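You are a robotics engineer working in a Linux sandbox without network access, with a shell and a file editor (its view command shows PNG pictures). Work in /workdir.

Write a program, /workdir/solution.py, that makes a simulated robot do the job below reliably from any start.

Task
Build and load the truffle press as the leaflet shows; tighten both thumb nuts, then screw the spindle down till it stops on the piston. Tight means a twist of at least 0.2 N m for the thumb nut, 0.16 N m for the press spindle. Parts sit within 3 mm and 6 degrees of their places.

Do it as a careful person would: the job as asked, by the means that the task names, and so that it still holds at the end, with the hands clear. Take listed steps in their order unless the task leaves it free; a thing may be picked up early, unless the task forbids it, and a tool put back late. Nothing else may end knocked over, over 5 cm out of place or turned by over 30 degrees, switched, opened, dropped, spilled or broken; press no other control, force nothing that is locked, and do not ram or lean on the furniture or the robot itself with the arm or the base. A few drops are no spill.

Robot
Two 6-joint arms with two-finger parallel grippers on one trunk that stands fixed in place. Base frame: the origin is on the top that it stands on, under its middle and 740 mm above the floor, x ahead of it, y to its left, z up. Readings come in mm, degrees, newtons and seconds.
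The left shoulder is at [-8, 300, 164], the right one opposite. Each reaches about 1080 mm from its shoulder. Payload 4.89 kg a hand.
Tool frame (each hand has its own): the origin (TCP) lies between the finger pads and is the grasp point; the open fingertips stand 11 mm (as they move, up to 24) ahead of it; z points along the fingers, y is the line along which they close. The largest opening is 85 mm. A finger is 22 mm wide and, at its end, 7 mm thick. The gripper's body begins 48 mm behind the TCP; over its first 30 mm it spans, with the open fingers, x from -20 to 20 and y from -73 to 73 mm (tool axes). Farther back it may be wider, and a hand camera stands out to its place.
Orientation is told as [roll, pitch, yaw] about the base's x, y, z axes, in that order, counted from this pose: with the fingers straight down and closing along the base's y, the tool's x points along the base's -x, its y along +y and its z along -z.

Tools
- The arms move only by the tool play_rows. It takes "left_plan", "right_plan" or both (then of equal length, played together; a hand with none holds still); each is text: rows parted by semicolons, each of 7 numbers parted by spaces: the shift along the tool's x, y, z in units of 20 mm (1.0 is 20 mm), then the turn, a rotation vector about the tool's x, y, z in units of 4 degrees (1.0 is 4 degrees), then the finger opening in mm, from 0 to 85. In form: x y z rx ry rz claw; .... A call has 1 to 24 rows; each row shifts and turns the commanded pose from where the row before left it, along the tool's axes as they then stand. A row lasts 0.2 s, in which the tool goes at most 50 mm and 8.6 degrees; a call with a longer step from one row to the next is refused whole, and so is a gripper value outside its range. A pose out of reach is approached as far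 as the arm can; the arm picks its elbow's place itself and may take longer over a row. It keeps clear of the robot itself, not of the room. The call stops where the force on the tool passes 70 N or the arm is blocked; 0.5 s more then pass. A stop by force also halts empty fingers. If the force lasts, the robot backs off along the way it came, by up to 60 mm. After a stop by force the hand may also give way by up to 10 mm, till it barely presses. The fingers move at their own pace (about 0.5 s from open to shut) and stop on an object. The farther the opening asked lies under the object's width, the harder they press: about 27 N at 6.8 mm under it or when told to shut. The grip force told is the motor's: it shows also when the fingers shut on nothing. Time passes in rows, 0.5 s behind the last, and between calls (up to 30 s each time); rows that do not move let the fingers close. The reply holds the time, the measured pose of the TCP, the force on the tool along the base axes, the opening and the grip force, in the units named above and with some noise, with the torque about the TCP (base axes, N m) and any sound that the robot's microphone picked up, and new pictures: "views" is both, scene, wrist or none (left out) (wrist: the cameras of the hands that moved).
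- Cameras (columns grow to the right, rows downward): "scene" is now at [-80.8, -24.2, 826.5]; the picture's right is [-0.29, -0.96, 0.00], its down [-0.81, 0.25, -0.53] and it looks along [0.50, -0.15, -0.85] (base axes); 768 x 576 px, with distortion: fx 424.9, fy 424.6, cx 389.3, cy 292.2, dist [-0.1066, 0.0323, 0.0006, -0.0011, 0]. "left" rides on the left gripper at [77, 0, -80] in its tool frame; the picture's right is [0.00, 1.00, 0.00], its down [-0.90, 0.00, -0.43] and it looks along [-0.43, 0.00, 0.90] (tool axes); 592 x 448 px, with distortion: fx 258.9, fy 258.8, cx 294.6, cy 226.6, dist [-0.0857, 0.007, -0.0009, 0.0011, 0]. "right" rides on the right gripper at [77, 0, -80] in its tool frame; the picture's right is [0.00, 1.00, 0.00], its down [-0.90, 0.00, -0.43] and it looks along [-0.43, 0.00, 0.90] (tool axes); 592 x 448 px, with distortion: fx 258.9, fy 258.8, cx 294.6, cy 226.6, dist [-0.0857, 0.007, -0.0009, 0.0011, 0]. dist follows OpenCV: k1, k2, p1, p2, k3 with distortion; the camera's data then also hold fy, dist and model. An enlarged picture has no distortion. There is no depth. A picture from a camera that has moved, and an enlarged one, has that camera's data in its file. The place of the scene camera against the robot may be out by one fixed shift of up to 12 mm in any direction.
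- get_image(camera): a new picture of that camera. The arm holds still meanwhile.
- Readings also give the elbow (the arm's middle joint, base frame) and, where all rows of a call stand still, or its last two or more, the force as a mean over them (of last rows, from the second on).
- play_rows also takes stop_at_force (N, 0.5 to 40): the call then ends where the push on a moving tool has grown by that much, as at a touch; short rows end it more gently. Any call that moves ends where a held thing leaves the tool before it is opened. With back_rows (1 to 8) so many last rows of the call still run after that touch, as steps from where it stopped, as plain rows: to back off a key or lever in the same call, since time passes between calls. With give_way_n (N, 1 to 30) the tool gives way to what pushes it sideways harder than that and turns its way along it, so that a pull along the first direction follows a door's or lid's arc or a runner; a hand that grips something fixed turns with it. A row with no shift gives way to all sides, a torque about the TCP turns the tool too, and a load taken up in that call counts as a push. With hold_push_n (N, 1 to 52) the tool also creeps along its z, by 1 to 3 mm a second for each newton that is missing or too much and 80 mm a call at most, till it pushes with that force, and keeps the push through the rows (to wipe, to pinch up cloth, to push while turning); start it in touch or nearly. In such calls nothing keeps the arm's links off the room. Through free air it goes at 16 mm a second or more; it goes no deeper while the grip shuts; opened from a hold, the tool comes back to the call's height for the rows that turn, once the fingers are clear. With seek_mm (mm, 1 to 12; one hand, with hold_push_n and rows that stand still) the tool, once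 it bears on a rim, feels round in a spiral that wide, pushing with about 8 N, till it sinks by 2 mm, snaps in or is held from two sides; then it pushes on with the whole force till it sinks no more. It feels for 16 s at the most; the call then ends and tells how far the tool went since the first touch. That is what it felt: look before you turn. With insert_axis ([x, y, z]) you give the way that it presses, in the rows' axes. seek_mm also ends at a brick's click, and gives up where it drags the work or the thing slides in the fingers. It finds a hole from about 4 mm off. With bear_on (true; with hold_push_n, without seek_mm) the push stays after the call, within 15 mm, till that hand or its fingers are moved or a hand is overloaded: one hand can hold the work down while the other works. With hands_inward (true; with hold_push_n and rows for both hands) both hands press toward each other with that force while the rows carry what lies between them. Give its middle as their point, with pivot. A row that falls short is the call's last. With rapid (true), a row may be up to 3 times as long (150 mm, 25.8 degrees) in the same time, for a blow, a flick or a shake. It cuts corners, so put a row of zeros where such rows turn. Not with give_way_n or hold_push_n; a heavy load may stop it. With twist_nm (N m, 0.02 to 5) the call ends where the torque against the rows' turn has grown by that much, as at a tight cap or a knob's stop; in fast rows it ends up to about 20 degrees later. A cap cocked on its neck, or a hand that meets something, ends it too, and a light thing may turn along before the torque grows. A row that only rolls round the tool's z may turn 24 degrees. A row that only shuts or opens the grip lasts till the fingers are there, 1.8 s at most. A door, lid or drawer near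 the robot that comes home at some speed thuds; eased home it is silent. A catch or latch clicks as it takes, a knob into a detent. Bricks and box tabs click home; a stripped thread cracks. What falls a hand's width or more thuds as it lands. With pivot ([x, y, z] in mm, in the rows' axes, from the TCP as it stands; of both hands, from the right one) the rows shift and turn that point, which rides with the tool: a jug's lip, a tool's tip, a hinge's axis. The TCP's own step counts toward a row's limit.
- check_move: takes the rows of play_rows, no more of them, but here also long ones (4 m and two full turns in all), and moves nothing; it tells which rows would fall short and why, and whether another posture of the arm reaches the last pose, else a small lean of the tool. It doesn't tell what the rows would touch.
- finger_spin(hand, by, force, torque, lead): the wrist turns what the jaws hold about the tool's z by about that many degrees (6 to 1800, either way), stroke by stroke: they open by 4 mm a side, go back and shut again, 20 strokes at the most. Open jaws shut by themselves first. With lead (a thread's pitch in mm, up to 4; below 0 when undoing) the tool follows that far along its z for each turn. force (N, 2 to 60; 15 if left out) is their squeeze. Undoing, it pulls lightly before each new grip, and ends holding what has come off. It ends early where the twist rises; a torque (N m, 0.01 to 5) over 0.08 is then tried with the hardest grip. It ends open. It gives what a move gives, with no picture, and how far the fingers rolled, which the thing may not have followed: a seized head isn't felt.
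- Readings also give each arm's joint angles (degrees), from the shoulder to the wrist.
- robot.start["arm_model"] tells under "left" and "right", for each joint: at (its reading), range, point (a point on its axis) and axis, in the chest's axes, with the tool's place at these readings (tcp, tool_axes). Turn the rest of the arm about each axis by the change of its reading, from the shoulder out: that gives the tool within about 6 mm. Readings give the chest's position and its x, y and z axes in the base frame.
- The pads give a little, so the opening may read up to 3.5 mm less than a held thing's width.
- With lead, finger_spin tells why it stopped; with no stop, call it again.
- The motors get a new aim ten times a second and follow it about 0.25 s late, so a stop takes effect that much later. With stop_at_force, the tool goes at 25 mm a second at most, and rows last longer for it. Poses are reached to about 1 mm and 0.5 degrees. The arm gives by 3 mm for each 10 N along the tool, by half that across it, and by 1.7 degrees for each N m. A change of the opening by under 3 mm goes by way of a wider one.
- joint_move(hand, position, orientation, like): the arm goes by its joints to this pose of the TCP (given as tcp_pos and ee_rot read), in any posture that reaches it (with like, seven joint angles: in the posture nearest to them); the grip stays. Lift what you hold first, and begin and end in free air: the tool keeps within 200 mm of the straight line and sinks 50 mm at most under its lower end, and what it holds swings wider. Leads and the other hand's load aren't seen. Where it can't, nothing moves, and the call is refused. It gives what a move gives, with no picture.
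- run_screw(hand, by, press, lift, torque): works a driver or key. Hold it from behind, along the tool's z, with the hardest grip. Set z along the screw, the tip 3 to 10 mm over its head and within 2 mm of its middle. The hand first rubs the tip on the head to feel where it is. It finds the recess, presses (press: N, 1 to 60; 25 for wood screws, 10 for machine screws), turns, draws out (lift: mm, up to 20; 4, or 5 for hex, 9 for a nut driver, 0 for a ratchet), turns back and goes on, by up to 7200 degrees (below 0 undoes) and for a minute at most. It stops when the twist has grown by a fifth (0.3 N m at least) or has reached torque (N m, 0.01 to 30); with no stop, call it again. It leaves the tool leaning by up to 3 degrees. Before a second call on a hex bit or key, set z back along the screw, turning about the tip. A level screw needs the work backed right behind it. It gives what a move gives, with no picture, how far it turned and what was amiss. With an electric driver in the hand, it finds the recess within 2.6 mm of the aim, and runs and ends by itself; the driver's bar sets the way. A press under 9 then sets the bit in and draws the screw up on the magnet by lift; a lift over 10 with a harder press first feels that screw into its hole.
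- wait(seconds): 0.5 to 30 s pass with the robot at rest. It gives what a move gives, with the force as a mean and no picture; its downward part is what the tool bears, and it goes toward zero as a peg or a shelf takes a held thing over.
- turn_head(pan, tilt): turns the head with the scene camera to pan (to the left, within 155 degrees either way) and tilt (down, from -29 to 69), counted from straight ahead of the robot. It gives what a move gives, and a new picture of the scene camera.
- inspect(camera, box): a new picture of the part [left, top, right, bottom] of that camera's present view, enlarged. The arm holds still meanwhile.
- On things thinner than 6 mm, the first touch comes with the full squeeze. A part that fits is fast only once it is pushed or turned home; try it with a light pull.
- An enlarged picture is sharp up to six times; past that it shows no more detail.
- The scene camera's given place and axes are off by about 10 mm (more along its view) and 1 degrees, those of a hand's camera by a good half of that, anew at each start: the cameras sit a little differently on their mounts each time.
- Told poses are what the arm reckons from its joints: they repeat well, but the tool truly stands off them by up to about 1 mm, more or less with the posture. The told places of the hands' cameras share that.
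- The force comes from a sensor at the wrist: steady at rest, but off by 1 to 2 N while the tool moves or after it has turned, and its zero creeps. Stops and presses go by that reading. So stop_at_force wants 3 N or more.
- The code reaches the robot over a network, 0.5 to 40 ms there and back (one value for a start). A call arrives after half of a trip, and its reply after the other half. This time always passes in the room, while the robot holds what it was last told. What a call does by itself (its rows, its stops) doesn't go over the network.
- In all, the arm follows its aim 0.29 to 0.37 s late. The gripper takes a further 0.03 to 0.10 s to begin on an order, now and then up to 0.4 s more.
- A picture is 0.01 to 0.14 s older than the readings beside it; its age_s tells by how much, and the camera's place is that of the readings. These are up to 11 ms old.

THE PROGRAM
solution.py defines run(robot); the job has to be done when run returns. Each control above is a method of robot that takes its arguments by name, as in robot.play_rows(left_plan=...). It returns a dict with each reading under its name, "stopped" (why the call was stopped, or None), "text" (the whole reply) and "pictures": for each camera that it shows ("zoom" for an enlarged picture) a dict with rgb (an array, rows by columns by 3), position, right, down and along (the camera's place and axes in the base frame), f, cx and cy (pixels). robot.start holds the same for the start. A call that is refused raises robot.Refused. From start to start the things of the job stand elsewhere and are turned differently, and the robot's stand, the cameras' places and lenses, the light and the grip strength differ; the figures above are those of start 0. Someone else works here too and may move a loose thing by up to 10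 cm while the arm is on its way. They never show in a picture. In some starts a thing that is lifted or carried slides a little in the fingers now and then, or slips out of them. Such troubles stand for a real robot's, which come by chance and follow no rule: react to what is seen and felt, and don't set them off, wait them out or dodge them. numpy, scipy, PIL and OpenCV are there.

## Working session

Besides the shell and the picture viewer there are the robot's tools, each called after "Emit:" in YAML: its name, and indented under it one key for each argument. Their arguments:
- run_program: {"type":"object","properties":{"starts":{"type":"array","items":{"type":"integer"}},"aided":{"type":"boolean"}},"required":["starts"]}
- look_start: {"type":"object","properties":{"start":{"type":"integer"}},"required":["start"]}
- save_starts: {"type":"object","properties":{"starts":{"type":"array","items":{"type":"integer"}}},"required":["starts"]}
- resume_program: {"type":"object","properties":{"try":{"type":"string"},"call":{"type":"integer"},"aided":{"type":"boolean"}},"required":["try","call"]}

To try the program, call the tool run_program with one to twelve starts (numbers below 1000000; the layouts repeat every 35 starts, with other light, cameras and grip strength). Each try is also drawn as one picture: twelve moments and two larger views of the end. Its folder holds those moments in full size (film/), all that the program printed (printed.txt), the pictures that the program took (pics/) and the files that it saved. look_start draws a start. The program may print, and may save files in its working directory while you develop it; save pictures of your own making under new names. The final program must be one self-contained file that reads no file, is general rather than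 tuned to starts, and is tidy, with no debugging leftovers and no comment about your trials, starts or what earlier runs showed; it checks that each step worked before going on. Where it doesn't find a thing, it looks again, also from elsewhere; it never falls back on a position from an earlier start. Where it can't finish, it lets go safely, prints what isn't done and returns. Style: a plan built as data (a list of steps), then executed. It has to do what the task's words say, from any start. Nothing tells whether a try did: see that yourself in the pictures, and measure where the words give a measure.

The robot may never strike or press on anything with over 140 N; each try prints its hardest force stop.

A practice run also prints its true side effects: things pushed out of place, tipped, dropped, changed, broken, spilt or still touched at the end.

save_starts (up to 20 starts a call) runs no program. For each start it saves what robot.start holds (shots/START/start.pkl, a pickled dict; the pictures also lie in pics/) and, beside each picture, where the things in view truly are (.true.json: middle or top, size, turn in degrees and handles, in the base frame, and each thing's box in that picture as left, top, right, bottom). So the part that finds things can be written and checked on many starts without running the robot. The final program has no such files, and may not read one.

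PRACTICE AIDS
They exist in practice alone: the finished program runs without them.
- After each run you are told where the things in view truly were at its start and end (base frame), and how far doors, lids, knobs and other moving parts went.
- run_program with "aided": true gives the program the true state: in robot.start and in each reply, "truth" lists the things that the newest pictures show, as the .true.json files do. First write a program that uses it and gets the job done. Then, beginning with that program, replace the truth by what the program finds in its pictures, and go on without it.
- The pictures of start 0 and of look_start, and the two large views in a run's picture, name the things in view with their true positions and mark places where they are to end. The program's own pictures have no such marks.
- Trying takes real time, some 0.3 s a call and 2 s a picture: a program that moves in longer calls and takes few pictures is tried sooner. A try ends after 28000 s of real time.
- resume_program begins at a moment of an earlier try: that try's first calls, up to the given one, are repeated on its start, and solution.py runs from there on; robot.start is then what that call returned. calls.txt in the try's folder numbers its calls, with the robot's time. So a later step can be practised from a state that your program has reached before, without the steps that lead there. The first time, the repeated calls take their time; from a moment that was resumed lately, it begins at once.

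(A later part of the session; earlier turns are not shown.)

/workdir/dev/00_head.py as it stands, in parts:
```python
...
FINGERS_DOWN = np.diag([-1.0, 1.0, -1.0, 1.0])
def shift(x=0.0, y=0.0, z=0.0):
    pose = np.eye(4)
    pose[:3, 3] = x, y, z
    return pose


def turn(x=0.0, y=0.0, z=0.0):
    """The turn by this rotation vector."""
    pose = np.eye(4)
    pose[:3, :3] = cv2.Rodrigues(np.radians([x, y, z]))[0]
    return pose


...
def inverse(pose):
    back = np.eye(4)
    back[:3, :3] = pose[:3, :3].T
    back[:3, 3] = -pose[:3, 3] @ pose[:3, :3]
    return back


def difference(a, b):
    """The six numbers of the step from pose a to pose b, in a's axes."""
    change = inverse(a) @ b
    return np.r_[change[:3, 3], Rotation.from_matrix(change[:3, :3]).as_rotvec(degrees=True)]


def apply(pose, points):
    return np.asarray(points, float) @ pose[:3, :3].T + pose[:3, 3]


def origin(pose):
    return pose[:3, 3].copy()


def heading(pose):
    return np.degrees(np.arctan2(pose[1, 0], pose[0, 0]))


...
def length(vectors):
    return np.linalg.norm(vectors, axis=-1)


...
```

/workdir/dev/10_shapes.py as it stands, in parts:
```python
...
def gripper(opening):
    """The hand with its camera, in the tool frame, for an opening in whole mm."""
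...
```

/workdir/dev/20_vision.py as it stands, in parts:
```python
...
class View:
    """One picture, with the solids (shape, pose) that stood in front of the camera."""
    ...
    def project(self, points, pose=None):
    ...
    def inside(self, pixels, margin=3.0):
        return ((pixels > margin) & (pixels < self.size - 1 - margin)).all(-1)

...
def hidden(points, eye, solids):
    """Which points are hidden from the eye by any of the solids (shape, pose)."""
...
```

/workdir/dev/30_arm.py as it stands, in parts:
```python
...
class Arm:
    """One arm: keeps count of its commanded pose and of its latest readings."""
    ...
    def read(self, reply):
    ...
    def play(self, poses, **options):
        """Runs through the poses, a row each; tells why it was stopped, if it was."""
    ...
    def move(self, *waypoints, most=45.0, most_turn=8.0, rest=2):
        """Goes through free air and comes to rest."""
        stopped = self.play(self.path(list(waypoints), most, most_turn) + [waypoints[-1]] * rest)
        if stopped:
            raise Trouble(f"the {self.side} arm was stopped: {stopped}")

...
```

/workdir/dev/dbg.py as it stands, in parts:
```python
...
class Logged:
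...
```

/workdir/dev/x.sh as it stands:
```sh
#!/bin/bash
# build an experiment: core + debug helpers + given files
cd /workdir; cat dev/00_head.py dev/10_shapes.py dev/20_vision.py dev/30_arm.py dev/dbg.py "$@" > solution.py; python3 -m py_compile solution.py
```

View /tmp/m.png

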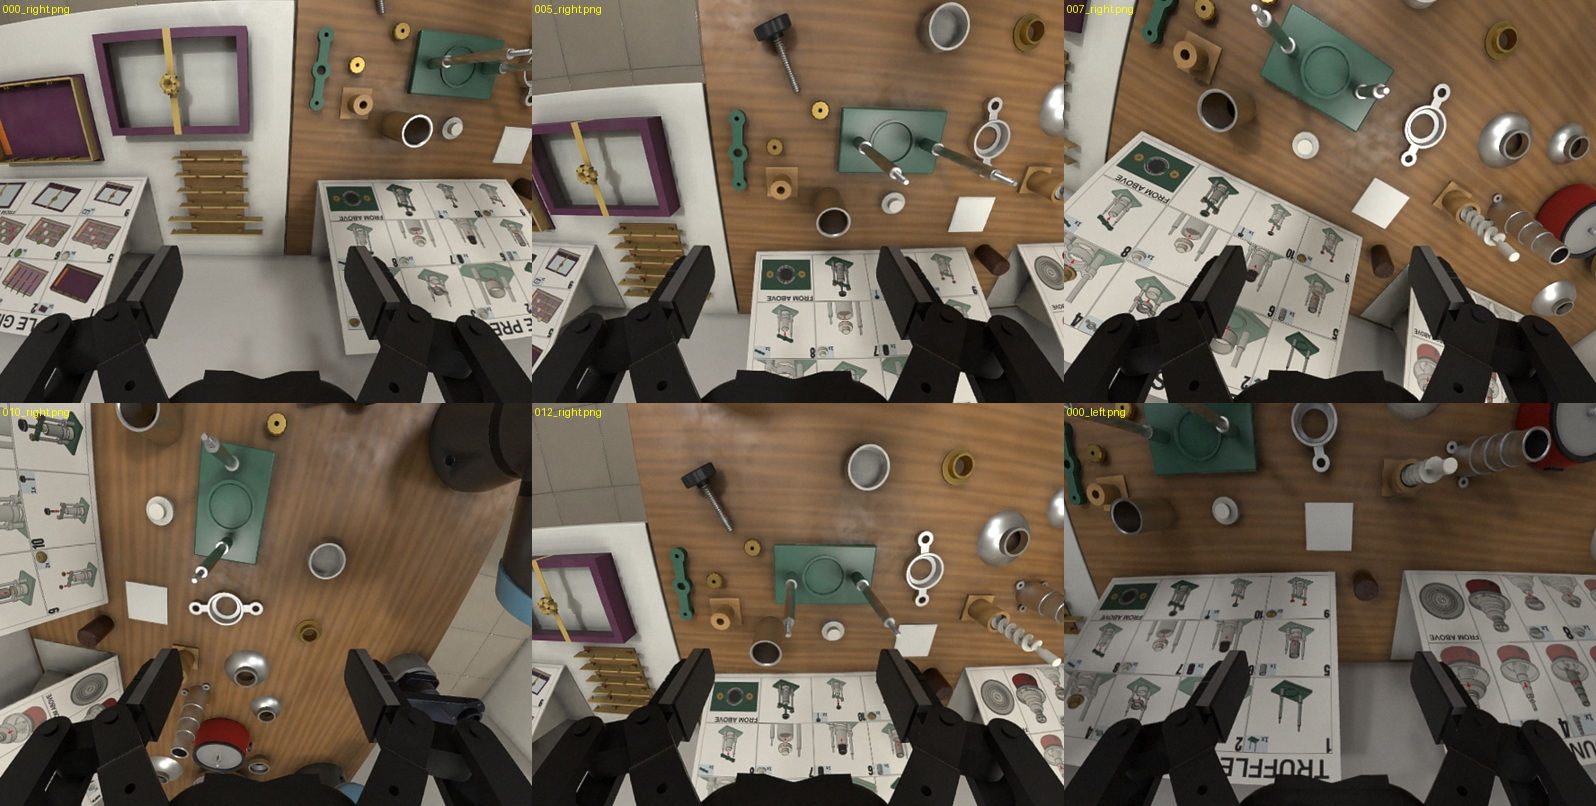

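```bash
cd /workdir
cat > dev/25_reach.py <<'E'
# ---------------------------------------------------------------- the right arm's build

FOOT = np.array([60.0, -420.0, 0.0])
SHOULDER_HEIGHT, UPPER_ARM, FOREARM, SIDESTEP, WRIST, HAND = 164.0, 425.0, 392.0, 134.0, 100.0, 242.0


def wrist_turn(swing, pitch, bend, roll):
    return turn(z=swing) @ turn(y=pitch) @ turn(x=90 - bend) @ turn(z=-roll) @ FINGERS_DOWN


def posture(pose):
    """A tool pose as swing of the arm, reach of the wrist, height of the TCP and three wrist angles.

    Straight lines in these numbers lead round the arm's foot and keep the wrist within its ranges.
    """
    x, y, _ = origin(pose) - HAND * pose[:3, 2] - FOOT
    reach = np.sqrt(max(x * x + y * y - SIDESTEP ** 2, 0.0))
    swing = np.degrees(np.arctan2(y, x) - np.arctan2(SIDESTEP, reach))
    out, side, up = (turn(z=-swing) @ pose)[:3, 2]
    pitch, bend = np.degrees(np.arctan2(-out, -up)), np.degrees(np.arccos(np.clip(-side, -1, 1)))
    roll = heading(inverse(wrist_turn(swing, pitch, bend, 0)) @ pose)
    return np.array([swing, reach, pose[2, 3], pitch, bend, roll])


def tool_pose(numbers):
    swing, reach, height, pitch, bend, roll = numbers
    pose = wrist_turn(swing, pitch, bend, roll)
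    pose[:3, 3] = FOOT + apply(turn(z=swing), [reach, SIDESTEP, 0]) + HAND * pose[:3, 2]
    pose[2, 3] = height
    return pose


def limbs(pose):
    """The joint angles for a tool pose, and the arm's pieces as ends and radii of capsules."""
    swing, reach, height, pitch, bend, roll = posture(pose)
    level = height - HAND * pose[2, 2]
    link = np.array([np.cos(np.radians(pitch)), 0, -np.sin(np.radians(pitch))])
    shoulder, wrist = np.array([0, 0, SHOULDER_HEIGHT]), np.array([reach, 0, level]) - WRIST * link
    span = length(wrist - shoulder)
    fold = np.arccos(np.clip((span ** 2 - UPPER_ARM ** 2 - FOREARM ** 2) / (2 * UPPER_ARM * FOREARM), -1, 1))
    rise = (np.arctan2(wrist[0], wrist[2] - SHOULDER_HEIGHT)
            - np.arctan2(FOREARM * np.sin(fold), UPPER_ARM + FOREARM * np.cos(fold)))
    elbow = shoulder + UPPER_ARM * np.array([np.sin(rise), 0, np.cos(rise)])
    side, fingers = np.array([0.0, 1.0, 0.0]), (turn(z=-swing) @ pose)[:3, 2]
    centre = wrist + WRIST * link + SIDESTEP * side
    ends = np.array([
        [[0, 0, 0], shoulder],
        [shoulder, shoulder + 150 * side],
        [shoulder + 138 * side, elbow + 138 * side],
        [elbow + 7 * side, wrist + 7 * side],
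        [wrist, wrist + SIDESTEP * side],
        [wrist + SIDESTEP * side - 15 * link, centre],
        [centre - 15 * fingers, centre + 105 * fingers]])
    rise, fold = np.degrees([rise, fold])
    joints = np.array([swing, rise, fold, rise + fold - pitch, bend, roll])
    return joints, FOOT + apply(turn(z=swing), ends)


E
cat > /tmp/t1.py <<'E'
import pickle, numpy as np
exec(open('/workdir/dev/00_head.py').read()); exec(open('/workdir/dev/25_reach.py').read())
np.set_printoptions(precision=2, suppress=True, linewidth=170)
for run in ('014_start4','015_start4','009_start4'):
    log=pickle.load(open(f'/workdir/runs/{run}/log.pkl','rb'))
    E=[]
    for n,kw,r in log:
        if 'right_tcp_pos' not in r: continue
        T=shift(*r['right_tcp_pos']); T[:3,:3]=Rotation.from_euler('xyz',r['right_ee_rot'],degrees=True).as_matrix(); T=T@FINGERS_DOWN
        j,ends=limbs(T); E.append(j-np.delete(r['right_joint angles'],2))
        assert np.abs(tool_pose(posture(T))-T).max()<1e-6
    print(run,np.abs(E).max(0), r['right_elbow'], ends[3,0])
E
python3 /tmp/t1.py
```

```text
Traceback (most recent call last):
  File "/tmp/t1.py", line 11, in <module>
    assert np.abs(tool_pose(posture(T))-T).max()<1e-6
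           ^^^^^^^^^^^^^^^^^^^^^^^^^^^^^^^^^^^^^^^^^^
AssertionError
```

```bash
cd /workdir; sed -i 's/np.arccos(np.clip(-side, -1, 1))/np.arccos(np.clip(side, -1, 1))/' dev/25_reach.py; python3 /tmp/t1.py
```

```text
014_start4 [0.05 0.04 0.03 0.07 0.01 0.05] [-38.0, -439.0, 577.0] [ -37.86 -439.42  577.18]
015_start4 [0.11 0.18 0.05 0.06 0.07 0.08] [-119.9, -368.2, 545.9] [-120.15 -367.51  545.4 ]
009_start4 [0.1  0.09 0.11 0.13 0.09 0.13] [-89.1, -427.0, 562.1] [ -88.89 -427.07  562.06]
```

```bash
cd /workdir; cat > /tmp/core.py <<'E'
import glob, pickle
for f in sorted(glob.glob('/workdir/dev/[0-9]*.py')): exec(compile(open(f).read(), f, 'exec'))
exec(open('/workdir/dev/dbg.py').read())
E
cat > /tmp/t2.py <<'E'
exec(open('/tmp/core.py').read())
st=pickle.load(open('/workdir/shots/4/start.pkl','rb'))
class R: start=st
A=Arm(R,'right')
def tool(p, yaw, tilt=0): return shift(*p) @ turn(z=yaw) @ turn(y=tilt) @ FINGERS_DOWN
X,Y=np.meshgrid(np.arange(40,661,20.),np.arange(-720,121,20.),indexing='ij'); P=np.c_[X.ravel(),Y.ravel(),np.full(X.size,15.)]
def cover(T):
    v=View(A.lens,A.camera); v.told=T@A.mount
    ok=v.inside(v.project(P),10)&(apply(inverse(v.pose),P)[:,2]>50)
    ok[ok]=~hidden(P[ok],origin(v.pose),[(gripper(85),T)])
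    j,ends=limbs(T); eye=origin(v.pose)
    S=P[:,None]+(eye-P)[:,None]*np.linspace(0,0.9,30)[:,None]
    for (a,b),r in zip(ends[:5],(70,62,55,45,45)):
        t=np.clip((S-a)@(b-a)/((b-a)@(b-a)),0,1); ok&=(length(S-a-t[...,None]*(b-a))>r).all(1)
    d=length(P-eye); ok&=(d<600)
    return ok,j
import sys
V=[(230,-640,330,0,0),(290,-400,330,0,0),(250,-60,330,0,0),(470,-80,330,60,0),(500,-280,330,120,0),(480,-520,330,-120,0),(350,-500,330,-90,0)]
V=eval(sys.argv[1]) if len(sys.argv)>1 else V
tot=0
for x,y,z,yaw,t in V:
    ok,j=cover(tool([x,y,z],yaw,t)); tot=tot+ok; print((x,y,z,yaw,t),j,ok.sum())
tot=tot.reshape(X.shape)
for i in range(X.shape[0]-1,-1,-2): print('%4d '%X[i,0],''.join(str(c) for c in tot[i,::-1]))
print('      y from 120 to -720')
E
python3 /tmp/t2.py "[(200,-620,330,-20,0),(420,-640,330,30,0),(450,-560,330,140,0),(290,-400,330,90,0),(450,-330,330,170,0),(290,-280,330,0,0),(280,-200,330,-90,0),(420,-20,330,-140,0),(400,-60,330,-30,0),(190,-60,330,10,0)]"
```

```text
(200, -620, 330, -20, 0) [-88.3  -40.89 118.11  77.22  90.   -68.3 ] 457
(420, -640, 330, 30, 0) [-49.95 -12.49 103.5   91.02  90.   -79.95] 603
(450, -560, 330, 140, 0) [ -38.61  -13.59  104.34   90.75   90.   -178.61] 709
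(290, -400, 330, 90, 0) [ -30.51  -43.28  118.71   75.43   90.   -120.51] 736
(450, -330, 330, 170, 0) [  -6.57  -15.68  105.85   90.17   90.   -176.57] 980
(290, -280, 330, 0, 0) [  1.48 -36.5  116.75  80.25  90.     1.48] 1015
(280, -200, 330, -90, 0) [ 19.49 -29.51 113.93  84.42  90.   109.49] 786
(420, -20, 330, -140, 0) [ 33.59   3.98  88.35  92.34  90.   173.59] 719
(400, -60, 330, -30, 0) [30.94 -2.01 94.46 92.45 90.   60.94] 738
(190, -60, 330, 10, 0) [ 49.65 -18.3  107.64  89.34  90.    39.65] 706
 660  1112223444444444577666655433333333333111111
 620  1122334444455557777777888776554333333221111
 580  1233334444455667777777788876664444455333332
 540  2344456555566688777777778777754445665444444
 500  3445556666666677877879888888666556666544444
 460  34555556677777888789910101010999877776665554444
 420  445555566777777777910101010101010108887777665555544
 380  4455555677777777789101010999999887777765555554
 340  4445555677777777789999988999997777765555554
 300  4444555677777777789999999989998777765555555
 260  3344455677667777779999999889998877765555554
 220  3333334566677777777899998889988877765555333
 180  3333333456677777777789888889987777765433333
 140  3333333445557766666777778889887766333333332
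 100  3333332344544445655555676000004543333333322
  60  2222212222333322223333330000000222222222111
      y from 120 to -720
```

```bash
cd /workdir; sed -i 's#cat dev/00_head.py dev/10_shapes.py dev/20_vision.py dev/30_arm.py dev/dbg.py#cat dev/00_head.py dev/10_shapes.py dev/20_vision.py dev/25_reach.py dev/30_arm.py dev/dbg.py#' dev/x.sh
cat > dev/e10.py <<'E'
def sweep(a, b):
    ca, cb = posture(a), posture(b)
    fine = [tool_pose(ca + (cb - ca) * s) for s in np.linspace(0, 1, 9)]
    d = np.array([difference(p, q) for p, q in zip(fine, fine[1:])])
    n = int(np.ceil(8 * max(length(d[:, :3]).max() / 46, length(d[:, 3:]).max() / 8.2)))
    return [tool_pose(ca + (cb - ca) * (i + 1) / n) for i in range(n)]
SURVEY = [(-88, 205, -70), (-50, 400, -80), (-38, 390, -170), (-30, 190, -120), (-7, 375, -170), (2, 230, 0), (20, 280, 110), (34, 520, 170), (31, 475, 60), (50, 355, 40)]
def run(robot):
    robot = Logged(robot, verbose=False)
    L, A = Arm(robot, 'left'), Arm(robot, 'right')
    L.move(shift(z=340 - L.aim[2, 3]) @ L.aim, shift(380, 400, 340) @ FINGERS_DOWN)
    A.move(shift(z=330 - A.aim[2, 3]) @ A.aim, rest=0)
    out = []
    fr = [t for t in robot.start['truth'] if t['name'] == 'press frame'][0]['centre']
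    for swing, reach, roll in SURVEY:
        if length(np.array(fr[:2]) - FOOT[:2]) < 280 and swing < -31: continue
        T = tool_pose([swing, reach, 330, 0, 90, roll])
        s = A.play(sweep(A.aim, T) + [T] * 3)
        if s: print(s)
        r = robot.get_image(camera='right')
        out.append((r['pictures']['right'], A.pose, r['truth'], A.reply['right_joint angles']))
        print(A.reply['time'], difference(A.pose @ A.mount, View(r['pictures']['right'], A.camera).told))
    pickle.dump((robot.start, out), open('survey.pkl', 'wb'))
E
dev/x.sh dev/e10.py
```

```text
(no output)
```

Emit:
run_program:
  starts: [0,1,2,3,5,8,9,10,13,15]
  aided: true

```text
start 0: the program ran to its end; ended at 37 s after 22 calls; force stops 0; side effects: none; picture: runs/016_start0/film.png
truly, at the start (base frame, mm): press frame middle [390.0, -255.0, 95.0], turned -90.0 degrees; catch cup middle [151.0, -152.0, 13.0], turned 70.0 degrees; die holder middle [375.0, -77.0, 9.0], turned -14.0 degrees; brass die middle [179.0, -250.0, 8.0], turned -42.0 degrees; press barrel middle [522.0, -171.0, 40.0], turned 106.0 degrees; chilled paste roll middle [482.0, -272.0, 29.0], turned -120.0 degrees; press piston middle [285.0, -214.0, 12.0], turned -15.0 degrees; press crossbar middle [222.0, -376.0, 7.0], turned 51.0 degrees; thumb nut middle [494.0, -511.0, 8.0], turned 49.0 degrees; thumb nut middle [335.0, -498.0, 8.0], turned 156.0 degrees; press spindle middle [362.0, -401.0, 16.0], turned -33.0 degrees; fountain auger middle [450.0, 35.0, 88.0], turned -90.0 degrees; auger holder middle [450.0, 35.0, 30.0], turned -90.0 degrees; small white board middle [523.0, -70.0, 2.0], turned -90.0 degrees; leaflet middle [698.0, -223.0, 133.0], turned -90.0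 degrees; fountain tower middle [428.0, 135.0, 70.0], turned -90.0 degrees
truly, at the end (base frame, mm): press frame middle [390.0, -255.0, 95.0], turned -90.0 degrees; catch cup middle [151.0, -152.0, 13.0], turned 70.0 degrees; die holder middle [375.0, -77.0, 9.0], turned -14.0 degrees; brass die middle [179.0, -250.0, 8.0], turned -42.0 degrees; press barrel middle [522.0, -171.0, 40.0], turned 106.0 degrees; chilled paste roll middle [482.0, -272.0, 29.0], turned -120.0 degrees; press piston middle [285.0, -214.0, 12.0], turned -15.0 degrees; press crossbar middle [222.0, -376.0, 7.0], turned 51.0 degrees; thumb nut middle [494.0, -511.0, 8.0], turned 49.0 degrees; thumb nut middle [335.0, -498.0, 8.0], turned 156.0 degrees; press spindle middle [362.0, -401.0, 16.0], turned -33.0 degrees; fountain base middle [353.0, 270.0, 41.0], turned -90.0 degrees; medium fountain tier middle [325.0, 45.0, 15.0], turned -90.0 degrees; fountain auger middle [450.0, 35.0, 88.0], turned -90.0 degrees; small fountain tier middle [265.0, 150.0, 13.0], turned -90.0 degrees; fountain tower middle [428.0, 135.0, 70.0], turned -90.0 degrees
6.9 [ 0.12  0.24 -0.48 -0.01  0.03 -0.01]
9.6 [ 0.4   0.78 -0.11  0.1  -0.02  0.01]
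13.5 [-0.64  0.6   0.22  0.17  0.08  0.08]
16.0 [-0.26  0.76  0.18  0.14  0.04 -0.  ]
19.1 [-0.71  0.52 -0.35  0.19  0.14  0.11]
24.4 [ 0.28  0.34 -0.43  0.05  0.05 -0.02]
28.1 [-0.5  -0.09 -0.34 -0.04  0.19  0.12]
30.6 [-0.66 -0.26 -0.38  0.04  0.18  0.09]
34.8 [ 0.1   0.15 -0.37 -0.06  0.03 -0.  ]
37.0 [ 0.06  0.42 -0.21  0.05  0.05 -0.01]

start 1: the program ran to its end; ended at 29 s after 16 calls; force stops 0; side effects: none; picture: runs/016_start1/film.png
truly, at the start (base frame, mm): press frame middle [201.0, -433.0, 95.0], turned 96.0 degrees; catch cup middle [413.0, -276.0, 13.0], turned 47.0 degrees; die holder middle [364.0, -140.0, 9.0], turned -4.0 degrees; brass die middle [211.0, -11.0, 8.0], turned -167.0 degrees; press barrel middle [289.0, -263.0, 40.0], turned 148.0 degrees; chilled paste roll middle [580.0, 8.0, 29.0], turned -66.0 degrees; press piston middle [372.0, -358.0, 12.0], turned -75.0 degrees; press crossbar middle [497.0, -225.0, 7.0], turned 91.0 degrees; thumb nut middle [311.0, -378.0, 8.0], turned -43.0 degrees; thumb nut middle [169.0, -112.0, 8.0], turned -87.0 degrees; press spindle middle [171.0, -270.0, 16.0], turned -150.0 degrees; fountain auger middle [450.0, 35.0, 88.0], turned -90.0 degrees; auger holder middle [450.0, 35.0, 30.0], turned -90.0 degrees; fountain tower middle [428.0, 135.0, 70.0], turned -90.0 degrees; small white board middle [523.0, -70.0, 2.0], turned -90.0 degrees; medium fountain tier middle [325.0, 45.0, 15.0], turned -90.0 degrees
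truly, at the end (base frame, mm): press frame middle [201.0, -433.0, 95.0], turned 96.0 degrees; catch cup middle [413.0, -276.0, 13.0], turned 47.0 degrees; die holder middle [364.0, -140.0, 9.0], turned -4.0 degrees; brass die middle [211.0, -11.0, 8.0], turned -167.0 degrees; press barrel middle [289.0, -263.0, 40.0], turned 148.0 degrees; chilled paste roll middle [580.0, 8.0, 29.0], turned -66.0 degrees; press piston middle [372.0, -358.0, 12.0], turned -75.0 degrees; press crossbar middle [497.0, -225.0, 7.0], turned 91.0 degrees; thumb nut middle [311.0, -378.0, 8.0], turned -43.0 degrees; thumb nut middle [169.0, -112.0, 8.0], turned -87.0 degrees; press spindle middle [171.0, -270.0, 16.0], turned -150.0 degrees; fountain base middle [353.0, 270.0, 41.0], turned -90.0 degrees; medium fountain tier middle [325.0, 45.0, 15.0], turned -90.0 degrees; fountain auger middle [450.0, 35.0, 88.0], turned -90.0 degrees; small fountain tier middle [265.0, 150.0, 13.0], turned -90.0 degrees; fountain tower middle [428.0, 135.0, 70.0], turned -90.0 degrees
7.8 [ 0.83  0.35  0.1  -0.02 -0.1  -0.07]
10.9 [ 0.38  1.08  0.4   0.06 -0.15 -0.07]
16.2 [ 0.11 -0.06 -0.25  0.03  0.06 -0.05]
19.9 [-0.47  0.76  0.03  0.11 -0.02  0.  ]
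22.3 [ 0.12  0.9   0.25  0.13 -0.15 -0.06]
26.4 [-0.16  0.07 -0.11  0.03  0.03 -0.06]
28.7 [ 0.43  0.11  0.02 -0.    0.01 -0.02]

start 2: the program ran to its end; ended at 36 s after 22 calls; force stops 0; side effects: none; picture: runs/016_start2/film.png
truly, at the start (base frame, mm): press frame middle [399.0, -246.0, 95.0], turned 77.0 degrees; catch cup middle [226.0, -293.0, 13.0], turned -63.0 degrees; die holder middle [394.0, -106.0, 9.0], turned 1.0 degrees; brass die middle [277.0, -59.0, 8.0], turned -133.0 degrees; press barrel middle [528.0, -173.0, 40.0], turned -88.0 degrees; chilled paste roll middle [553.0, -30.0, 32.0], turned 50.0 degrees; press piston middle [549.0, -326.0, 12.0], turned -72.0 degrees; press crossbar middle [322.0, -416.0, 7.0], turned 109.0 degrees; thumb nut middle [408.0, -492.0, 8.0], turned 45.0 degrees; thumb nut middle [205.0, -468.0, 8.0], turned 77.0 degrees; press spindle middle [548.0, -488.0, 16.0], turned -86.0 degrees; fountain auger middle [450.0, 35.0, 88.0], turned -90.0 degrees; gift box lid middle [430.0, -735.0, 30.0], turned -90.0 degrees; auger holder middle [450.0, 35.0, 30.0], turned -90.0 degrees; small white board middle [522.0, -71.0, 2.0], turned -98.0 degrees; fountain tower middle [428.0, 135.0, 70.0], turned -90.0 degrees
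truly, at the end (base frame, mm): press frame middle [399.0, -246.0, 95.0], turned 77.0 degrees; catch cup middle [226.0, -293.0, 13.0], turned -63.0 degrees; die holder middle [394.0, -106.0, 9.0], turned 1.0 degrees; brass die middle [277.0, -59.0, 8.0], turned -133.0 degrees; press barrel middle [528.0, -173.0, 40.0], turned -88.0 degrees; chilled paste roll middle [553.0, -30.0, 32.0], turned 50.0 degrees; press piston middle [549.0, -326.0, 12.0], turned -72.0 degrees; press crossbar middle [322.0, -416.0, 7.0], turned 109.0 degrees; thumb nut middle [408.0, -492.0, 8.0], turned 45.0 degrees; thumb nut middle [205.0, -468.0, 8.0], turned 77.0 degrees; press spindle middle [548.0, -488.0, 16.0], turned -86.0 degrees; fountain base middle [353.0, 270.0, 41.0], turned -90.0 degrees; medium fountain tier middle [325.0, 45.0, 15.0], turned -90.0 degrees; fountain auger middle [450.0, 35.0, 88.0], turned -90.0 degrees; small fountain tier middle [265.0, 150.0, 13.0], turned -90.0 degrees; fountain tower middle [428.0, 135.0, 70.0], turned -90.0 degrees
6.5 [-0.37  0.01  0.34 -0.05  0.03  0.05]
9.2 [-0.11 -0.17  0.11 -0.07 -0.01  0.02]
13.1 [ 0.3  -0.3   0.38 -0.02  0.03  0.07]
15.5 [ 0.11 -0.46  0.08 -0.09  0.   -0.01]
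18.6 [ 0.6  -0.39  0.14 -0.05  0.03  0.01]
23.8 [-0.17  0.19 -0.06 -0.06 -0.01  0.03]
27.5 [ 0.54  0.23  0.29 -0.07  0.04  0.06]
29.9 [ 0.55  0.17  0.38 -0.07  0.04 -0.  ]
34.0 [-0.03  0.51  0.35 -0.01  0.   -0.01]
36.3 [-0.    0.14  0.14 -0.08 -0.05  0.04]

start 3: the program ran to its end; ended at 38 s after 22 calls; force stops 0; side effects: none; picture: runs/016_start3/film.png
truly, at the start (base frame, mm): press frame middle [493.0, -510.0, 95.0], turned 10.0 degrees; catch cup middle [337.0, -621.0, 13.0], turned 98.0 degrees; die holder middle [385.0, -265.0, 9.0], turned 1.0 degrees; brass die middle [254.0, -351.0, 8.0], turned -90.0 degrees; press barrel middle [536.0, -361.0, 40.0], turned 131.0 degrees; chilled paste roll middle [330.0, -350.0, 29.0], turned -107.0 degrees; press piston middle [122.0, -638.0, 12.0], turned 97.0 degrees; press crossbar middle [225.0, -465.0, 7.0], turned -5.0 degrees; thumb nut middle [255.0, -414.0, 8.0], turned -171.0 degrees; thumb nut middle [128.0, -543.0, 8.0], turned 150.0 degrees; press spindle middle [327.0, -471.0, 16.0], turned 108.0 degrees; fountain auger middle [450.0, -165.0, 88.0], turned -90.0 degrees; fountain tower middle [428.0, -65.0, 70.0], turned -90.0 degrees; fountain base middle [353.0, 70.0, 41.0], turned -90.0 degrees; auger holder middle [450.0, -165.0, 30.0], turned -90.0 degrees; medium fountain tier middle [325.0, -155.0, 15.0], turned -90.0 degrees
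truly, at the end (base frame, mm): press frame middle [493.0, -510.0, 95.0], turned 10.0 degrees; catch cup middle [337.0, -621.0, 13.0], turned 98.0 degrees; die holder middle [385.0, -265.0, 9.0], turned 1.0 degrees; brass die middle [254.0, -351.0, 8.0], turned -90.0 degrees; press barrel middle [536.0, -361.0, 40.0], turned 131.0 degrees; chilled paste roll middle [330.0, -350.0, 29.0], turned -107.0 degrees; press piston middle [122.0, -638.0, 12.0], turned 97.0 degrees; press crossbar middle [225.0, -465.0, 7.0], turned -5.0 degrees; thumb nut middle [255.0, -414.0, 8.0], turned -171.0 degrees; thumb nut middle [128.0, -543.0, 8.0], turned 150.0 degrees; press spindle middle [327.0, -471.0, 16.0], turned 108.0 degrees; small fountain tier middle [265.0, -50.0, 13.0], turned -90.0 degrees; medium fountain tier middle [325.0, -155.0, 15.0], turned -90.0 degrees; fountain tower middle [428.0, -65.0, 70.0], turned -90.0 degrees; fountain base middle [353.0, 70.0, 41.0], turned -90.0 degrees; fountain auger middle [450.0, -165.0, 88.0], turned -90.0 degrees
7.4 [ 0.07  0.12 -0.02  0.05  0.04 -0.  ]
10.1 [ 0.03 -0.16 -0.08  0.   -0.02  0.03]
14.0 [ 0.29 -0.41 -0.19 -0.02 -0.21 -0.03]
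16.5 [ 0.27 -0.58 -0.32 -0.14 -0.06  0.02]
19.6 [ 0.6  -0.72 -0.08 -0.04 -0.22 -0.06]
24.9 [ 0.05 -0.12  0.09  0.01  0.02 -0.  ]
28.7 [ 0.9   0.27 -0.09  0.2  -0.12 -0.02]
31.2 [ 0.87 -0.06 -0.06  0.11 -0.19 -0.04]
35.3 [-0.12 -0.06 -0.03  0.07  0.    0.03]
37.6 [-0.02  0.25 -0.06  0.02  0.01  0.09]

start 5: the program ran to its end; ended at 37 s after 22 calls; force stops 0; side effects: none; picture: runs/016_start5/film.png
truly, at the start (base frame, mm): press frame middle [475.0, -293.0, 95.0], turned -5.0 degrees; catch cup middle [201.0, -238.0, 13.0], turned -29.0 degrees; die holder middle [352.0, -67.0, 9.0], turned -17.0 degrees; brass die middle [165.0, -89.0, 8.0], turned -26.0 degrees; press barrel middle [320.0, -176.0, 40.0], turned 134.0 degrees; chilled paste roll middle [532.0, 56.0, 29.0], turned 27.0 degrees; press piston middle [543.0, -474.0, 12.0], turned 97.0 degrees; press crossbar middle [378.0, -494.0, 7.0], turned 114.0 degrees; thumb nut middle [267.0, -336.0, 8.0], turned 35.0 degrees; thumb nut middle [193.0, -333.0, 8.0], turned -64.0 degrees; press spindle middle [467.0, -462.0, 16.0], turned -81.0 degrees; fountain auger middle [450.0, 35.0, 88.0], turned -90.0 degrees; gift box lid middle [430.0, -735.0, 30.0], turned -90.0 degrees; auger holder middle [450.0, 35.0, 30.0], turned -90.0 degrees; medium fountain tier middle [325.0, 45.0, 15.0], turned -90.0 degrees; fountain tower middle [428.0, 135.0, 70.0], turned -90.0 degrees
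truly, at the end (base frame, mm): press frame middle [475.0, -293.0, 95.0], turned -5.0 degrees; catch cup middle [201.0, -238.0, 13.0], turned -29.0 degrees; die holder middle [352.0, -67.0, 9.0], turned -17.0 degrees; brass die middle [165.0, -89.0, 8.0], turned -26.0 degrees; press barrel middle [320.0, -176.0, 40.0], turned 134.0 degrees; chilled paste roll middle [532.0, 56.0, 29.0], turned 27.0 degrees; press piston middle [543.0, -474.0, 12.0], turned 97.0 degrees; press crossbar middle [378.0, -494.0, 7.0], turned 114.0 degrees; thumb nut middle [267.0, -336.0, 8.0], turned 35.0 degrees; thumb nut middle [193.0, -333.0, 8.0], turned -64.0 degrees; press spindle middle [467.0, -462.0, 16.0], turned -81.0 degrees; fountain base middle [353.0, 270.0, 41.0], turned -90.0 degrees; medium fountain tier middle [325.0, 45.0, 15.0], turned -90.0 degrees; fountain auger middle [450.0, 35.0, 88.0], turned -90.0 degrees; small fountain tier middle [265.0, 150.0, 13.0], turned -90.0 degrees; fountain tower middle [428.0, 135.0, 70.0], turned -90.0 degrees
6.8 [ 0.12  0.27 -0.28 -0.   -0.06 -0.02]
9.5 [-0.07  0.12 -0.05  0.08  0.    0.06]
13.5 [-0.34 -0.41 -0.45  0.05  0.07  0.07]
16.1 [-0.43 -0.06 -0.36  0.13  0.02  0.04]
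19.2 [ 0.3  -0.39 -0.48  0.06  0.11  0.05]
24.6 [-0.17  0.37  0.14  0.06 -0.01  0.02]
28.4 [ 0.26 -0.09 -0.34  0.02  0.07  0.02]
30.9 [ 0.14 -0.09 -0.45  0.01  0.03  0.07]
35.0 [ 0.1   0.53 -0.23  0.05  0.04  0.02]
37.4 [-0.17  0.47 -0.15  0.1  -0.01  0.02]

start 8: the program ran to its end; ended at 37 s after 22 calls; force stops 0; side effects: none; picture: runs/016_start8/film.png
truly, at the start (base frame, mm): press frame middle [390.0, -255.0, 95.0], turned -90.0 degrees; catch cup middle [160.0, -229.0, 13.0], turned 117.0 degrees; die holder middle [362.0, -85.0, 9.0], turned -3.0 degrees; brass die middle [163.0, -130.0, 8.0], turned 152.0 degrees; press barrel middle [295.0, -189.0, 40.0], turned -101.0 degrees; chilled paste roll middle [518.0, -11.0, 31.0], turned -23.0 degrees; press piston middle [273.0, -263.0, 12.0], turned -114.0 degrees; press crossbar middle [502.0, -206.0, 7.0], turned 93.0 degrees; thumb nut middle [357.0, -390.0, 8.0], turned 130.0 degrees; thumb nut middle [234.0, -438.0, 8.0], turned -145.0 degrees; press spindle middle [550.0, -446.0, 16.0], turned 25.0 degrees; fountain auger middle [450.0, 35.0, 88.0], turned -90.0 degrees; auger holder middle [450.0, 35.0, 30.0], turned -90.0 degrees; fountain tower middle [428.0, 135.0, 70.0], turned -90.0 degrees; small white board middle [527.0, -64.0, 2.0], turned -88.0 degrees; spindle holder middle [460.0, -425.0, 20.0], turned -90.0 degrees
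truly, at the end (base frame, mm): press frame middle [390.0, -255.0, 95.0], turned -90.0 degrees; catch cup middle [160.0, -229.0, 13.0], turned 117.0 degrees; die holder middle [362.0, -85.0, 9.0], turned -3.0 degrees; brass die middle [163.0, -130.0, 8.0], turned 152.0 degrees; press barrel middle [295.0, -189.0, 40.0], turned -101.0 degrees; chilled paste roll middle [518.0, -11.0, 31.0], turned -23.0 degrees; press piston middle [273.0, -263.0, 12.0], turned -114.0 degrees; press crossbar middle [502.0, -206.0, 7.0], turned 93.0 degrees; thumb nut middle [357.0, -390.0, 8.0], turned 130.0 degrees; thumb nut middle [234.0, -438.0, 8.0], turned -145.0 degrees; press spindle middle [550.0, -446.0, 16.0], turned 25.0 degrees; fountain base middle [353.0, 270.0, 41.0], turned -90.0 degrees; medium fountain tier middle [325.0, 45.0, 15.0], turned -90.0 degrees; fountain auger middle [450.0, 35.0, 88.0], turned -90.0 degrees; small fountain tier middle [265.0, 150.0, 13.0], turned -90.0 degrees; fountain tower middle [428.0, 135.0, 70.0], turned -90.0 degrees
7.1 [-0.05  0.57 -0.21  0.06 -0.04 -0.02]
9.7 [ 0.26  0.28 -0.31 -0.01 -0.02  0.04]
13.6 [ 0.55  0.8  -0.36 -0.   -0.01 -0.01]
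16.0 [ 0.67  0.35 -0.5  -0.01 -0.03  0.05]
19.0 [ 0.14  1.05 -0.13 -0.04  0.01 -0.04]
24.3 [ 0.43  0.11 -0.14  0.01 -0.03  0.06]
27.9 [-0.13  0.77 -0.27  0.03 -0.03 -0.05]
30.3 [ 0.24  0.79 -0.1  -0.03 -0.12 -0.01]
34.4 [-0.19  0.44 -0.53  0.06 -0.02 -0.02]
36.6 [ 0.13  0.27 -0.13 -0.    0.    0.05]

start 9: the program ran to its end; ended at 38 s after 22 calls; force stops 0; side effects: none; picture: runs/016_start9/film.png
truly, at the start (base frame, mm): press frame middle [340.0, -255.0, 95.0], turned -90.0 degrees; catch cup middle [160.0, -155.0, 13.0], turned -154.0 degrees; die holder middle [339.0, -94.0, 9.0], turned 9.0 degrees; brass die middle [121.0, -20.0, 8.0], turned -30.0 degrees; press barrel middle [497.0, -187.0, 40.0], turned -86.0 degrees; chilled paste roll middle [476.0, -70.0, 33.0], turned 93.0 degrees; press piston middle [466.0, -276.0, 12.0], turned 133.0 degrees; press crossbar middle [152.0, -293.0, 7.0], turned 116.0 degrees; thumb nut middle [391.0, -487.0, 8.0], turned 4.0 degrees; press spindle middle [389.0, -398.0, 16.0], turned -85.0 degrees; fountain auger middle [400.0, 35.0, 88.0], turned -90.0 degrees; leaflet middle [650.0, -215.0, 133.0], turned -90.0 degrees; small white board middle [474.0, -58.0, 2.0], turned -98.0 degrees; short card divider middle [508.0, -690.0, 15.0], turned -90.0 degrees; short card divider middle [541.0, -690.0, 15.0], turned -90.0 degrees; auger holder middle [400.0, 35.0, 30.0], turned -90.0 degrees
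truly, at the end (base frame, mm): press frame middle [340.0, -255.0, 95.0], turned -90.0 degrees; catch cup middle [160.0, -155.0, 13.0], turned -154.0 degrees; die holder middle [339.0, -94.0, 9.0], turned 9.0 degrees; brass die middle [121.0, -20.0, 8.0], turned -30.0 degrees; press barrel middle [497.0, -187.0, 40.0], turned -86.0 degrees; chilled paste roll middle [476.0, -70.0, 33.0], turned 93.0 degrees; press piston middle [466.0, -276.0, 12.0], turned 133.0 degrees; press crossbar middle [152.0, -293.0, 7.0], turned 116.0 degrees; thumb nut middle [265.0, -406.0, 8.0], turned 166.0 degrees; thumb nut middle [391.0, -487.0, 8.0], turned 4.0 degrees; press spindle middle [389.0, -398.0, 16.0], turned -85.0 degrees; fountain auger middle [400.0, 35.0, 88.0], turned -90.0 degrees; fountain base middle [303.0, 270.0, 41.0], turned -90.0 degrees; medium fountain tier middle [275.0, 45.0, 15.0], turned -90.0 degrees; leaflet middle [639.0, 270.0, 133.0], turned -90.0 degrees; small fountain tier middle [215.0, 150.0, 13.0], turned -90.0 degrees
7.6 [0.13 0.18 0.01 0.   0.02 0.03]
10.3 [-0.13  0.38  0.18 -0.04  0.02  0.08]
14.2 [-0.37  0.85  0.26 -0.03 -0.03 -0.03]
16.7 [ 0.23  0.9   0.5  -0.04  0.01  0.02]
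19.9 [-0.89  1.16  0.26  0.06  0.01  0.04]
25.2 [ 0.22  0.35 -0.21  0.02  0.01 -0.01]
28.9 [-0.92  0.05 -0.02  0.04  0.02  0.  ]
31.4 [-1.11  0.18  0.23 -0.01 -0.06  0.04]
35.5 [-0.18  0.26  0.16  0.08 -0.01  0.04]
37.8 [-0.05  0.15  0.07  0.03  0.04  0.02]

start 10: the program ran to its end; ended at 37 s after 22 calls; force stops 0; side effects: none; picture: runs/016_start10/film.png
truly, at the start (base frame, mm): press frame middle [496.0, -496.0, 95.0], turned -176.0 degrees; catch cup middle [331.0, -476.0, 13.0], turned -23.0 degrees; die holder middle [315.0, -265.0, 9.0], turned 179.0 degrees; brass die middle [421.0, -356.0, 8.0], turned -55.0 degrees; press barrel middle [322.0, -353.0, 40.0], turned -98.0 degrees; chilled paste roll middle [526.0, -291.0, 33.0], turned -92.0 degrees; press piston middle [178.0, -651.0, 12.0], turned 55.0 degrees; press crossbar middle [347.0, -658.0, 7.0], turned -31.0 degrees; thumb nut middle [216.0, -423.0, 8.0], turned -79.0 degrees; thumb nut middle [231.0, -474.0, 8.0], turned -106.0 degrees; press spindle middle [503.0, -638.0, 23.0], turned -124.0 degrees; fountain auger middle [450.0, -165.0, 88.0], turned -90.0 degrees; leaflet middle [689.0, 70.0, 133.0], turned -90.0 degrees; fountain tower middle [428.0, -65.0, 70.0], turned -90.0 degrees; auger holder middle [450.0, -165.0, 30.0], turned -90.0 degrees; gift box lid middle [430.0, -935.0, 30.0], turned -90.0 degrees
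truly, at the end (base frame, mm): press frame middle [496.0, -496.0, 95.0], turned -176.0 degrees; catch cup middle [331.0, -476.0, 13.0], turned -23.0 degrees; die holder middle [315.0, -265.0, 9.0], turned 179.0 degrees; brass die middle [421.0, -356.0, 8.0], turned -55.0 degrees; press barrel middle [322.0, -353.0, 40.0], turned -98.0 degrees; chilled paste roll middle [526.0, -291.0, 33.0], turned -92.0 degrees; press piston middle [178.0, -651.0, 12.0], turned 55.0 degrees; press crossbar middle [347.0, -658.0, 7.0], turned -31.0 degrees; thumb nut middle [216.0, -423.0, 8.0], turned -79.0 degrees; thumb nut middle [231.0, -474.0, 8.0], turned -106.0 degrees; press spindle middle [502.0, -639.0, 22.0], turned -125.0 degrees; small fountain tier middle [265.0, -50.0, 13.0], turned -90.0 degrees; medium fountain tier middle [325.0, -155.0, 15.0], turned -90.0 degrees; fountain tower middle [428.0, -65.0, 70.0], turned -90.0 degrees; fountain base middle [353.0, 70.0, 41.0], turned -90.0 degrees; fountain auger middle [450.0, -165.0, 88.0], turned -90.0 degrees
7.0 [-0.08  0.02  0.19  0.    0.05 -0.01]
9.7 [-0.41 -0.49 -0.05 -0.08  0.05 -0.03]
13.7 [ 0.27 -0.63 -0.55 -0.1  -0.04 -0.05]
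16.1 [-0.29 -0.91 -0.28 -0.16  0.04  0.04]
19.2 [ 0.36 -0.64 -0.08 -0.17 -0.08  0.01]
24.5 [-0.38  0.08 -0.15  0.01 -0.01 -0.  ]
28.2 [ 0.2   0.22 -0.    0.01 -0.03 -0.  ]
30.8 [ 0.69 -0.55 -0.22 -0.06 -0.06 -0.  ]
34.9 [-0.09  0.11 -0.17  0.03 -0.04 -0.02]
37.2 [-0.24 -0.1  -0.05 -0.06  0.01  0.01]

start 13: the program ran to its end; ended at 36 s after 22 calls; force stops 0; side effects: none; picture: runs/016_start13/film.png
truly, at the start (base frame, mm): press frame middle [350.0, -285.0, 95.0], turned -171.0 degrees; catch cup middle [494.0, 57.0, 13.0], turned 90.0 degrees; die holder middle [263.0, -101.0, 9.0], turned -43.0 degrees; brass die middle [52.0, -103.0, 8.0], turned -14.0 degrees; press barrel middle [496.0, -168.0, 40.0], turned -71.0 degrees; chilled paste roll middle [505.0, -94.0, 33.0], turned 16.0 degrees; press piston middle [289.0, -407.0, 12.0], turned -54.0 degrees; press crossbar middle [183.0, -256.0, 7.0], turned -90.0 degrees; thumb nut middle [482.0, -274.0, 8.0], turned 74.0 degrees; thumb nut middle [152.0, -368.0, 8.0], turned -164.0 degrees; press spindle middle [257.0, -510.0, 16.0], turned 53.0 degrees; fountain auger middle [400.0, 35.0, 88.0], turned -90.0 degrees; auger holder middle [400.0, 35.0, 30.0], turned -90.0 degrees; small white board middle [473.0, -70.0, 2.0], turned -90.0 degrees; gift box lid middle [380.0, -735.0, 30.0], turned -90.0 degrees; fountain tower middle [378.0, 135.0, 70.0], turned -90.0 degrees
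truly, at the end (base frame, mm): press frame middle [350.0, -285.0, 95.0], turned -171.0 degrees; catch cup middle [494.0, 57.0, 13.0], turned 90.0 degrees; die holder middle [263.0, -101.0, 9.0], turned -43.0 degrees; brass die middle [52.0, -103.0, 8.0], turned -14.0 degrees; press barrel middle [496.0, -168.0, 40.0], turned -71.0 degrees; chilled paste roll middle [505.0, -94.0, 33.0], turned 16.0 degrees; press piston middle [289.0, -407.0, 12.0], turned -54.0 degrees; press crossbar middle [183.0, -256.0, 7.0], turned -90.0 degrees; thumb nut middle [482.0, -274.0, 8.0], turned 74.0 degrees; thumb nut middle [152.0, -368.0, 8.0], turned -164.0 degrees; press spindle middle [257.0, -510.0, 16.0], turned 53.0 degrees; fountain auger middle [400.0, 35.0, 88.0], turned -90.0 degrees; fountain base middle [303.0, 270.0, 41.0], turned -90.0 degrees; medium fountain tier middle [275.0, 45.0, 15.0], turned -90.0 degrees; leaflet middle [639.0, 270.0, 133.0], turned -90.0 degrees; small fountain tier middle [215.0, 150.0, 13.0], turned -90.0 degrees
6.4 [ 0.23 -0.05 -0.13 -0.07 -0.07  0.01]
9.1 [ 0.35  0.4   0.12 -0.07 -0.07 -0.07]
13.0 [-0.79  0.4   0.23 -0.12 -0.1  -0.04]
15.4 [-0.6   0.41  0.08 -0.1   0.03 -0.07]
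18.5 [-0.57  0.12 -0.02 -0.11 -0.06 -0.01]
23.8 [ 0.14  0.2  -0.02 -0.05 -0.04 -0.07]
27.5 [-0.06 -0.46 -0.14 -0.   -0.08 -0.03]
30.0 [-0.62 -0.19 -0.17 -0.04 -0.03 -0.07]
34.1 [ 0.08 -0.03 -0.16  0.   -0.04 -0.  ]
36.4 [ 0.2  -0.07 -0.25 -0.07 -0.05 -0.  ]

start 15: the program ran to its end; ended at 37 s after 22 calls; force stops 0; side effects: none; picture: runs/016_start15/film.png
truly, at the start (base frame, mm): press frame middle [368.0, -342.0, 95.0], turned -178.0 degrees; catch cup middle [215.0, -199.0, 13.0], turned -107.0 degrees; die holder middle [376.0, -134.0, 9.0], turned 93.0 degrees; brass die middle [171.0, -376.0, 8.0], turned -2.0 degrees; press barrel middle [484.0, -204.0, 40.0], turned -96.0 degrees; chilled paste roll middle [354.0, -236.0, 29.0], turned -7.0 degrees; press piston middle [116.0, -205.0, 12.0], turned 154.0 degrees; press crossbar middle [397.0, -548.0, 7.0], turned -177.0 degrees; thumb nut middle [185.0, -444.0, 8.0], turned 57.0 degrees; thumb nut middle [207.0, -280.0, 8.0], turned -148.0 degrees; press spindle middle [509.0, -369.0, 22.0], turned -96.0 degrees; fountain auger middle [400.0, -15.0, 88.0], turned -90.0 degrees; auger holder middle [400.0, -15.0, 30.0], turned -90.0 degrees; fountain tower middle [378.0, 85.0, 70.0], turned -90.0 degrees; small white board middle [473.0, -120.0, 2.0], turned -90.0 degrees; gift box lid middle [380.0, -785.0, 30.0], turned -90.0 degrees
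truly, at the end (base frame, mm): press frame middle [368.0, -342.0, 95.0], turned -178.0 degrees; catch cup middle [215.0, -199.0, 13.0], turned -107.0 degrees; die holder middle [376.0, -134.0, 9.0], turned 93.0 degrees; brass die middle [171.0, -376.0, 8.0], turned -2.0 degrees; press barrel middle [484.0, -204.0, 40.0], turned -96.0 degrees; chilled paste roll middle [354.0, -236.0, 29.0], turned -7.0 degrees; press piston middle [116.0, -205.0, 12.0], turned 154.0 degrees; press crossbar middle [397.0, -548.0, 7.0], turned -177.0 degrees; thumb nut middle [185.0, -444.0, 8.0], turned 57.0 degrees; thumb nut middle [207.0, -280.0, 8.0], turned -148.0 degrees; press spindle middle [509.0, -369.0, 22.0], turned -96.0 degrees; fountain auger middle [400.0, -15.0, 88.0], turned -90.0 degrees; medium fountain tier middle [275.0, -5.0, 15.0], turned -90.0 degrees; small fountain tier middle [215.0, 100.0, 13.0], turned -90.0 degrees; fountain base middle [303.0, 220.0, 41.0], turned -90.0 degrees; fountain tower middle [378.0, 85.0, 70.0], turned -90.0 degrees
6.9 [-0.26  0.02 -0.29  0.02 -0.04  0.01]
9.6 [ 0.12 -0.05 -0.29  0.02 -0.03  0.  ]
13.6 [ 0.65  0.19  0.05 -0.08 -0.03  0.04]
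16.1 [ 0.34 -0.1  -0.34 -0.08  0.02 -0.01]
19.2 [ 0.48  0.75  0.25  0.01 -0.05 -0.07]
24.6 [-0.23 -0.24  0.03  0.01 -0.06 -0.01]
28.4 [-0.25  0.36 -0.05  0.05 -0.   -0.01]
30.9 [-0.43  0.28 -0.02 -0.07 -0.08 -0.06]
35.0 [-0.37 -0.04 -0.24 -0.01 -0.07  0.04]
37.4 [ 0.01  0.11 -0.39  0.08 -0.    0.02]
```

```bash
cd /workdir; ls -lt --time-style=full-iso runs/0*/printed.txt | head -11 | awk '{print $7,$9}'; cat runs/016_start0/printed.txt
```

```text
07:00:01.478389555 runs/016_start15/printed.txt
06:59:58.770389677 runs/016_start13/printed.txt
06:59:43.154390378 runs/016_start5/printed.txt
06:59:42.014390430 runs/016_start3/printed.txt
06:59:41.489876165 runs/016_start2/printed.txt
06:59:34.114390784 runs/016_start1/printed.txt
06:59:20.062391415 runs/016_start9/printed.txt
06:59:16.954391555 runs/016_start0/printed.txt
06:59:15.502074719 runs/016_start10/printed.txt
06:59:15.198391634 runs/016_start8/printed.txt
06:52:32.919855456 runs/015_start4/printed.txt
6.9 [ 0.12  0.24 -0.48 -0.01  0.03 -0.01]
9.6 [ 0.4   0.78 -0.11  0.1  -0.02  0.01]
13.5 [-0.64  0.6   0.22  0.17  0.08  0.08]
16.0 [-0.26  0.76  0.18  0.14  0.04 -0.  ]
19.1 [-0.71  0.52 -0.35  0.19  0.14  0.11]
24.4 [ 0.28  0.34 -0.43  0.05  0.05 -0.02]
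28.1 [-0.5  -0.09 -0.34 -0.04  0.19  0.12]
30.6 [-0.66 -0.26 -0.38  0.04  0.18  0.09]
34.8 [ 0.1   0.15 -0.37 -0.06  0.03 -0.  ]
37.0 [ 0.06  0.42 -0.21  0.05  0.05 -0.01]
```

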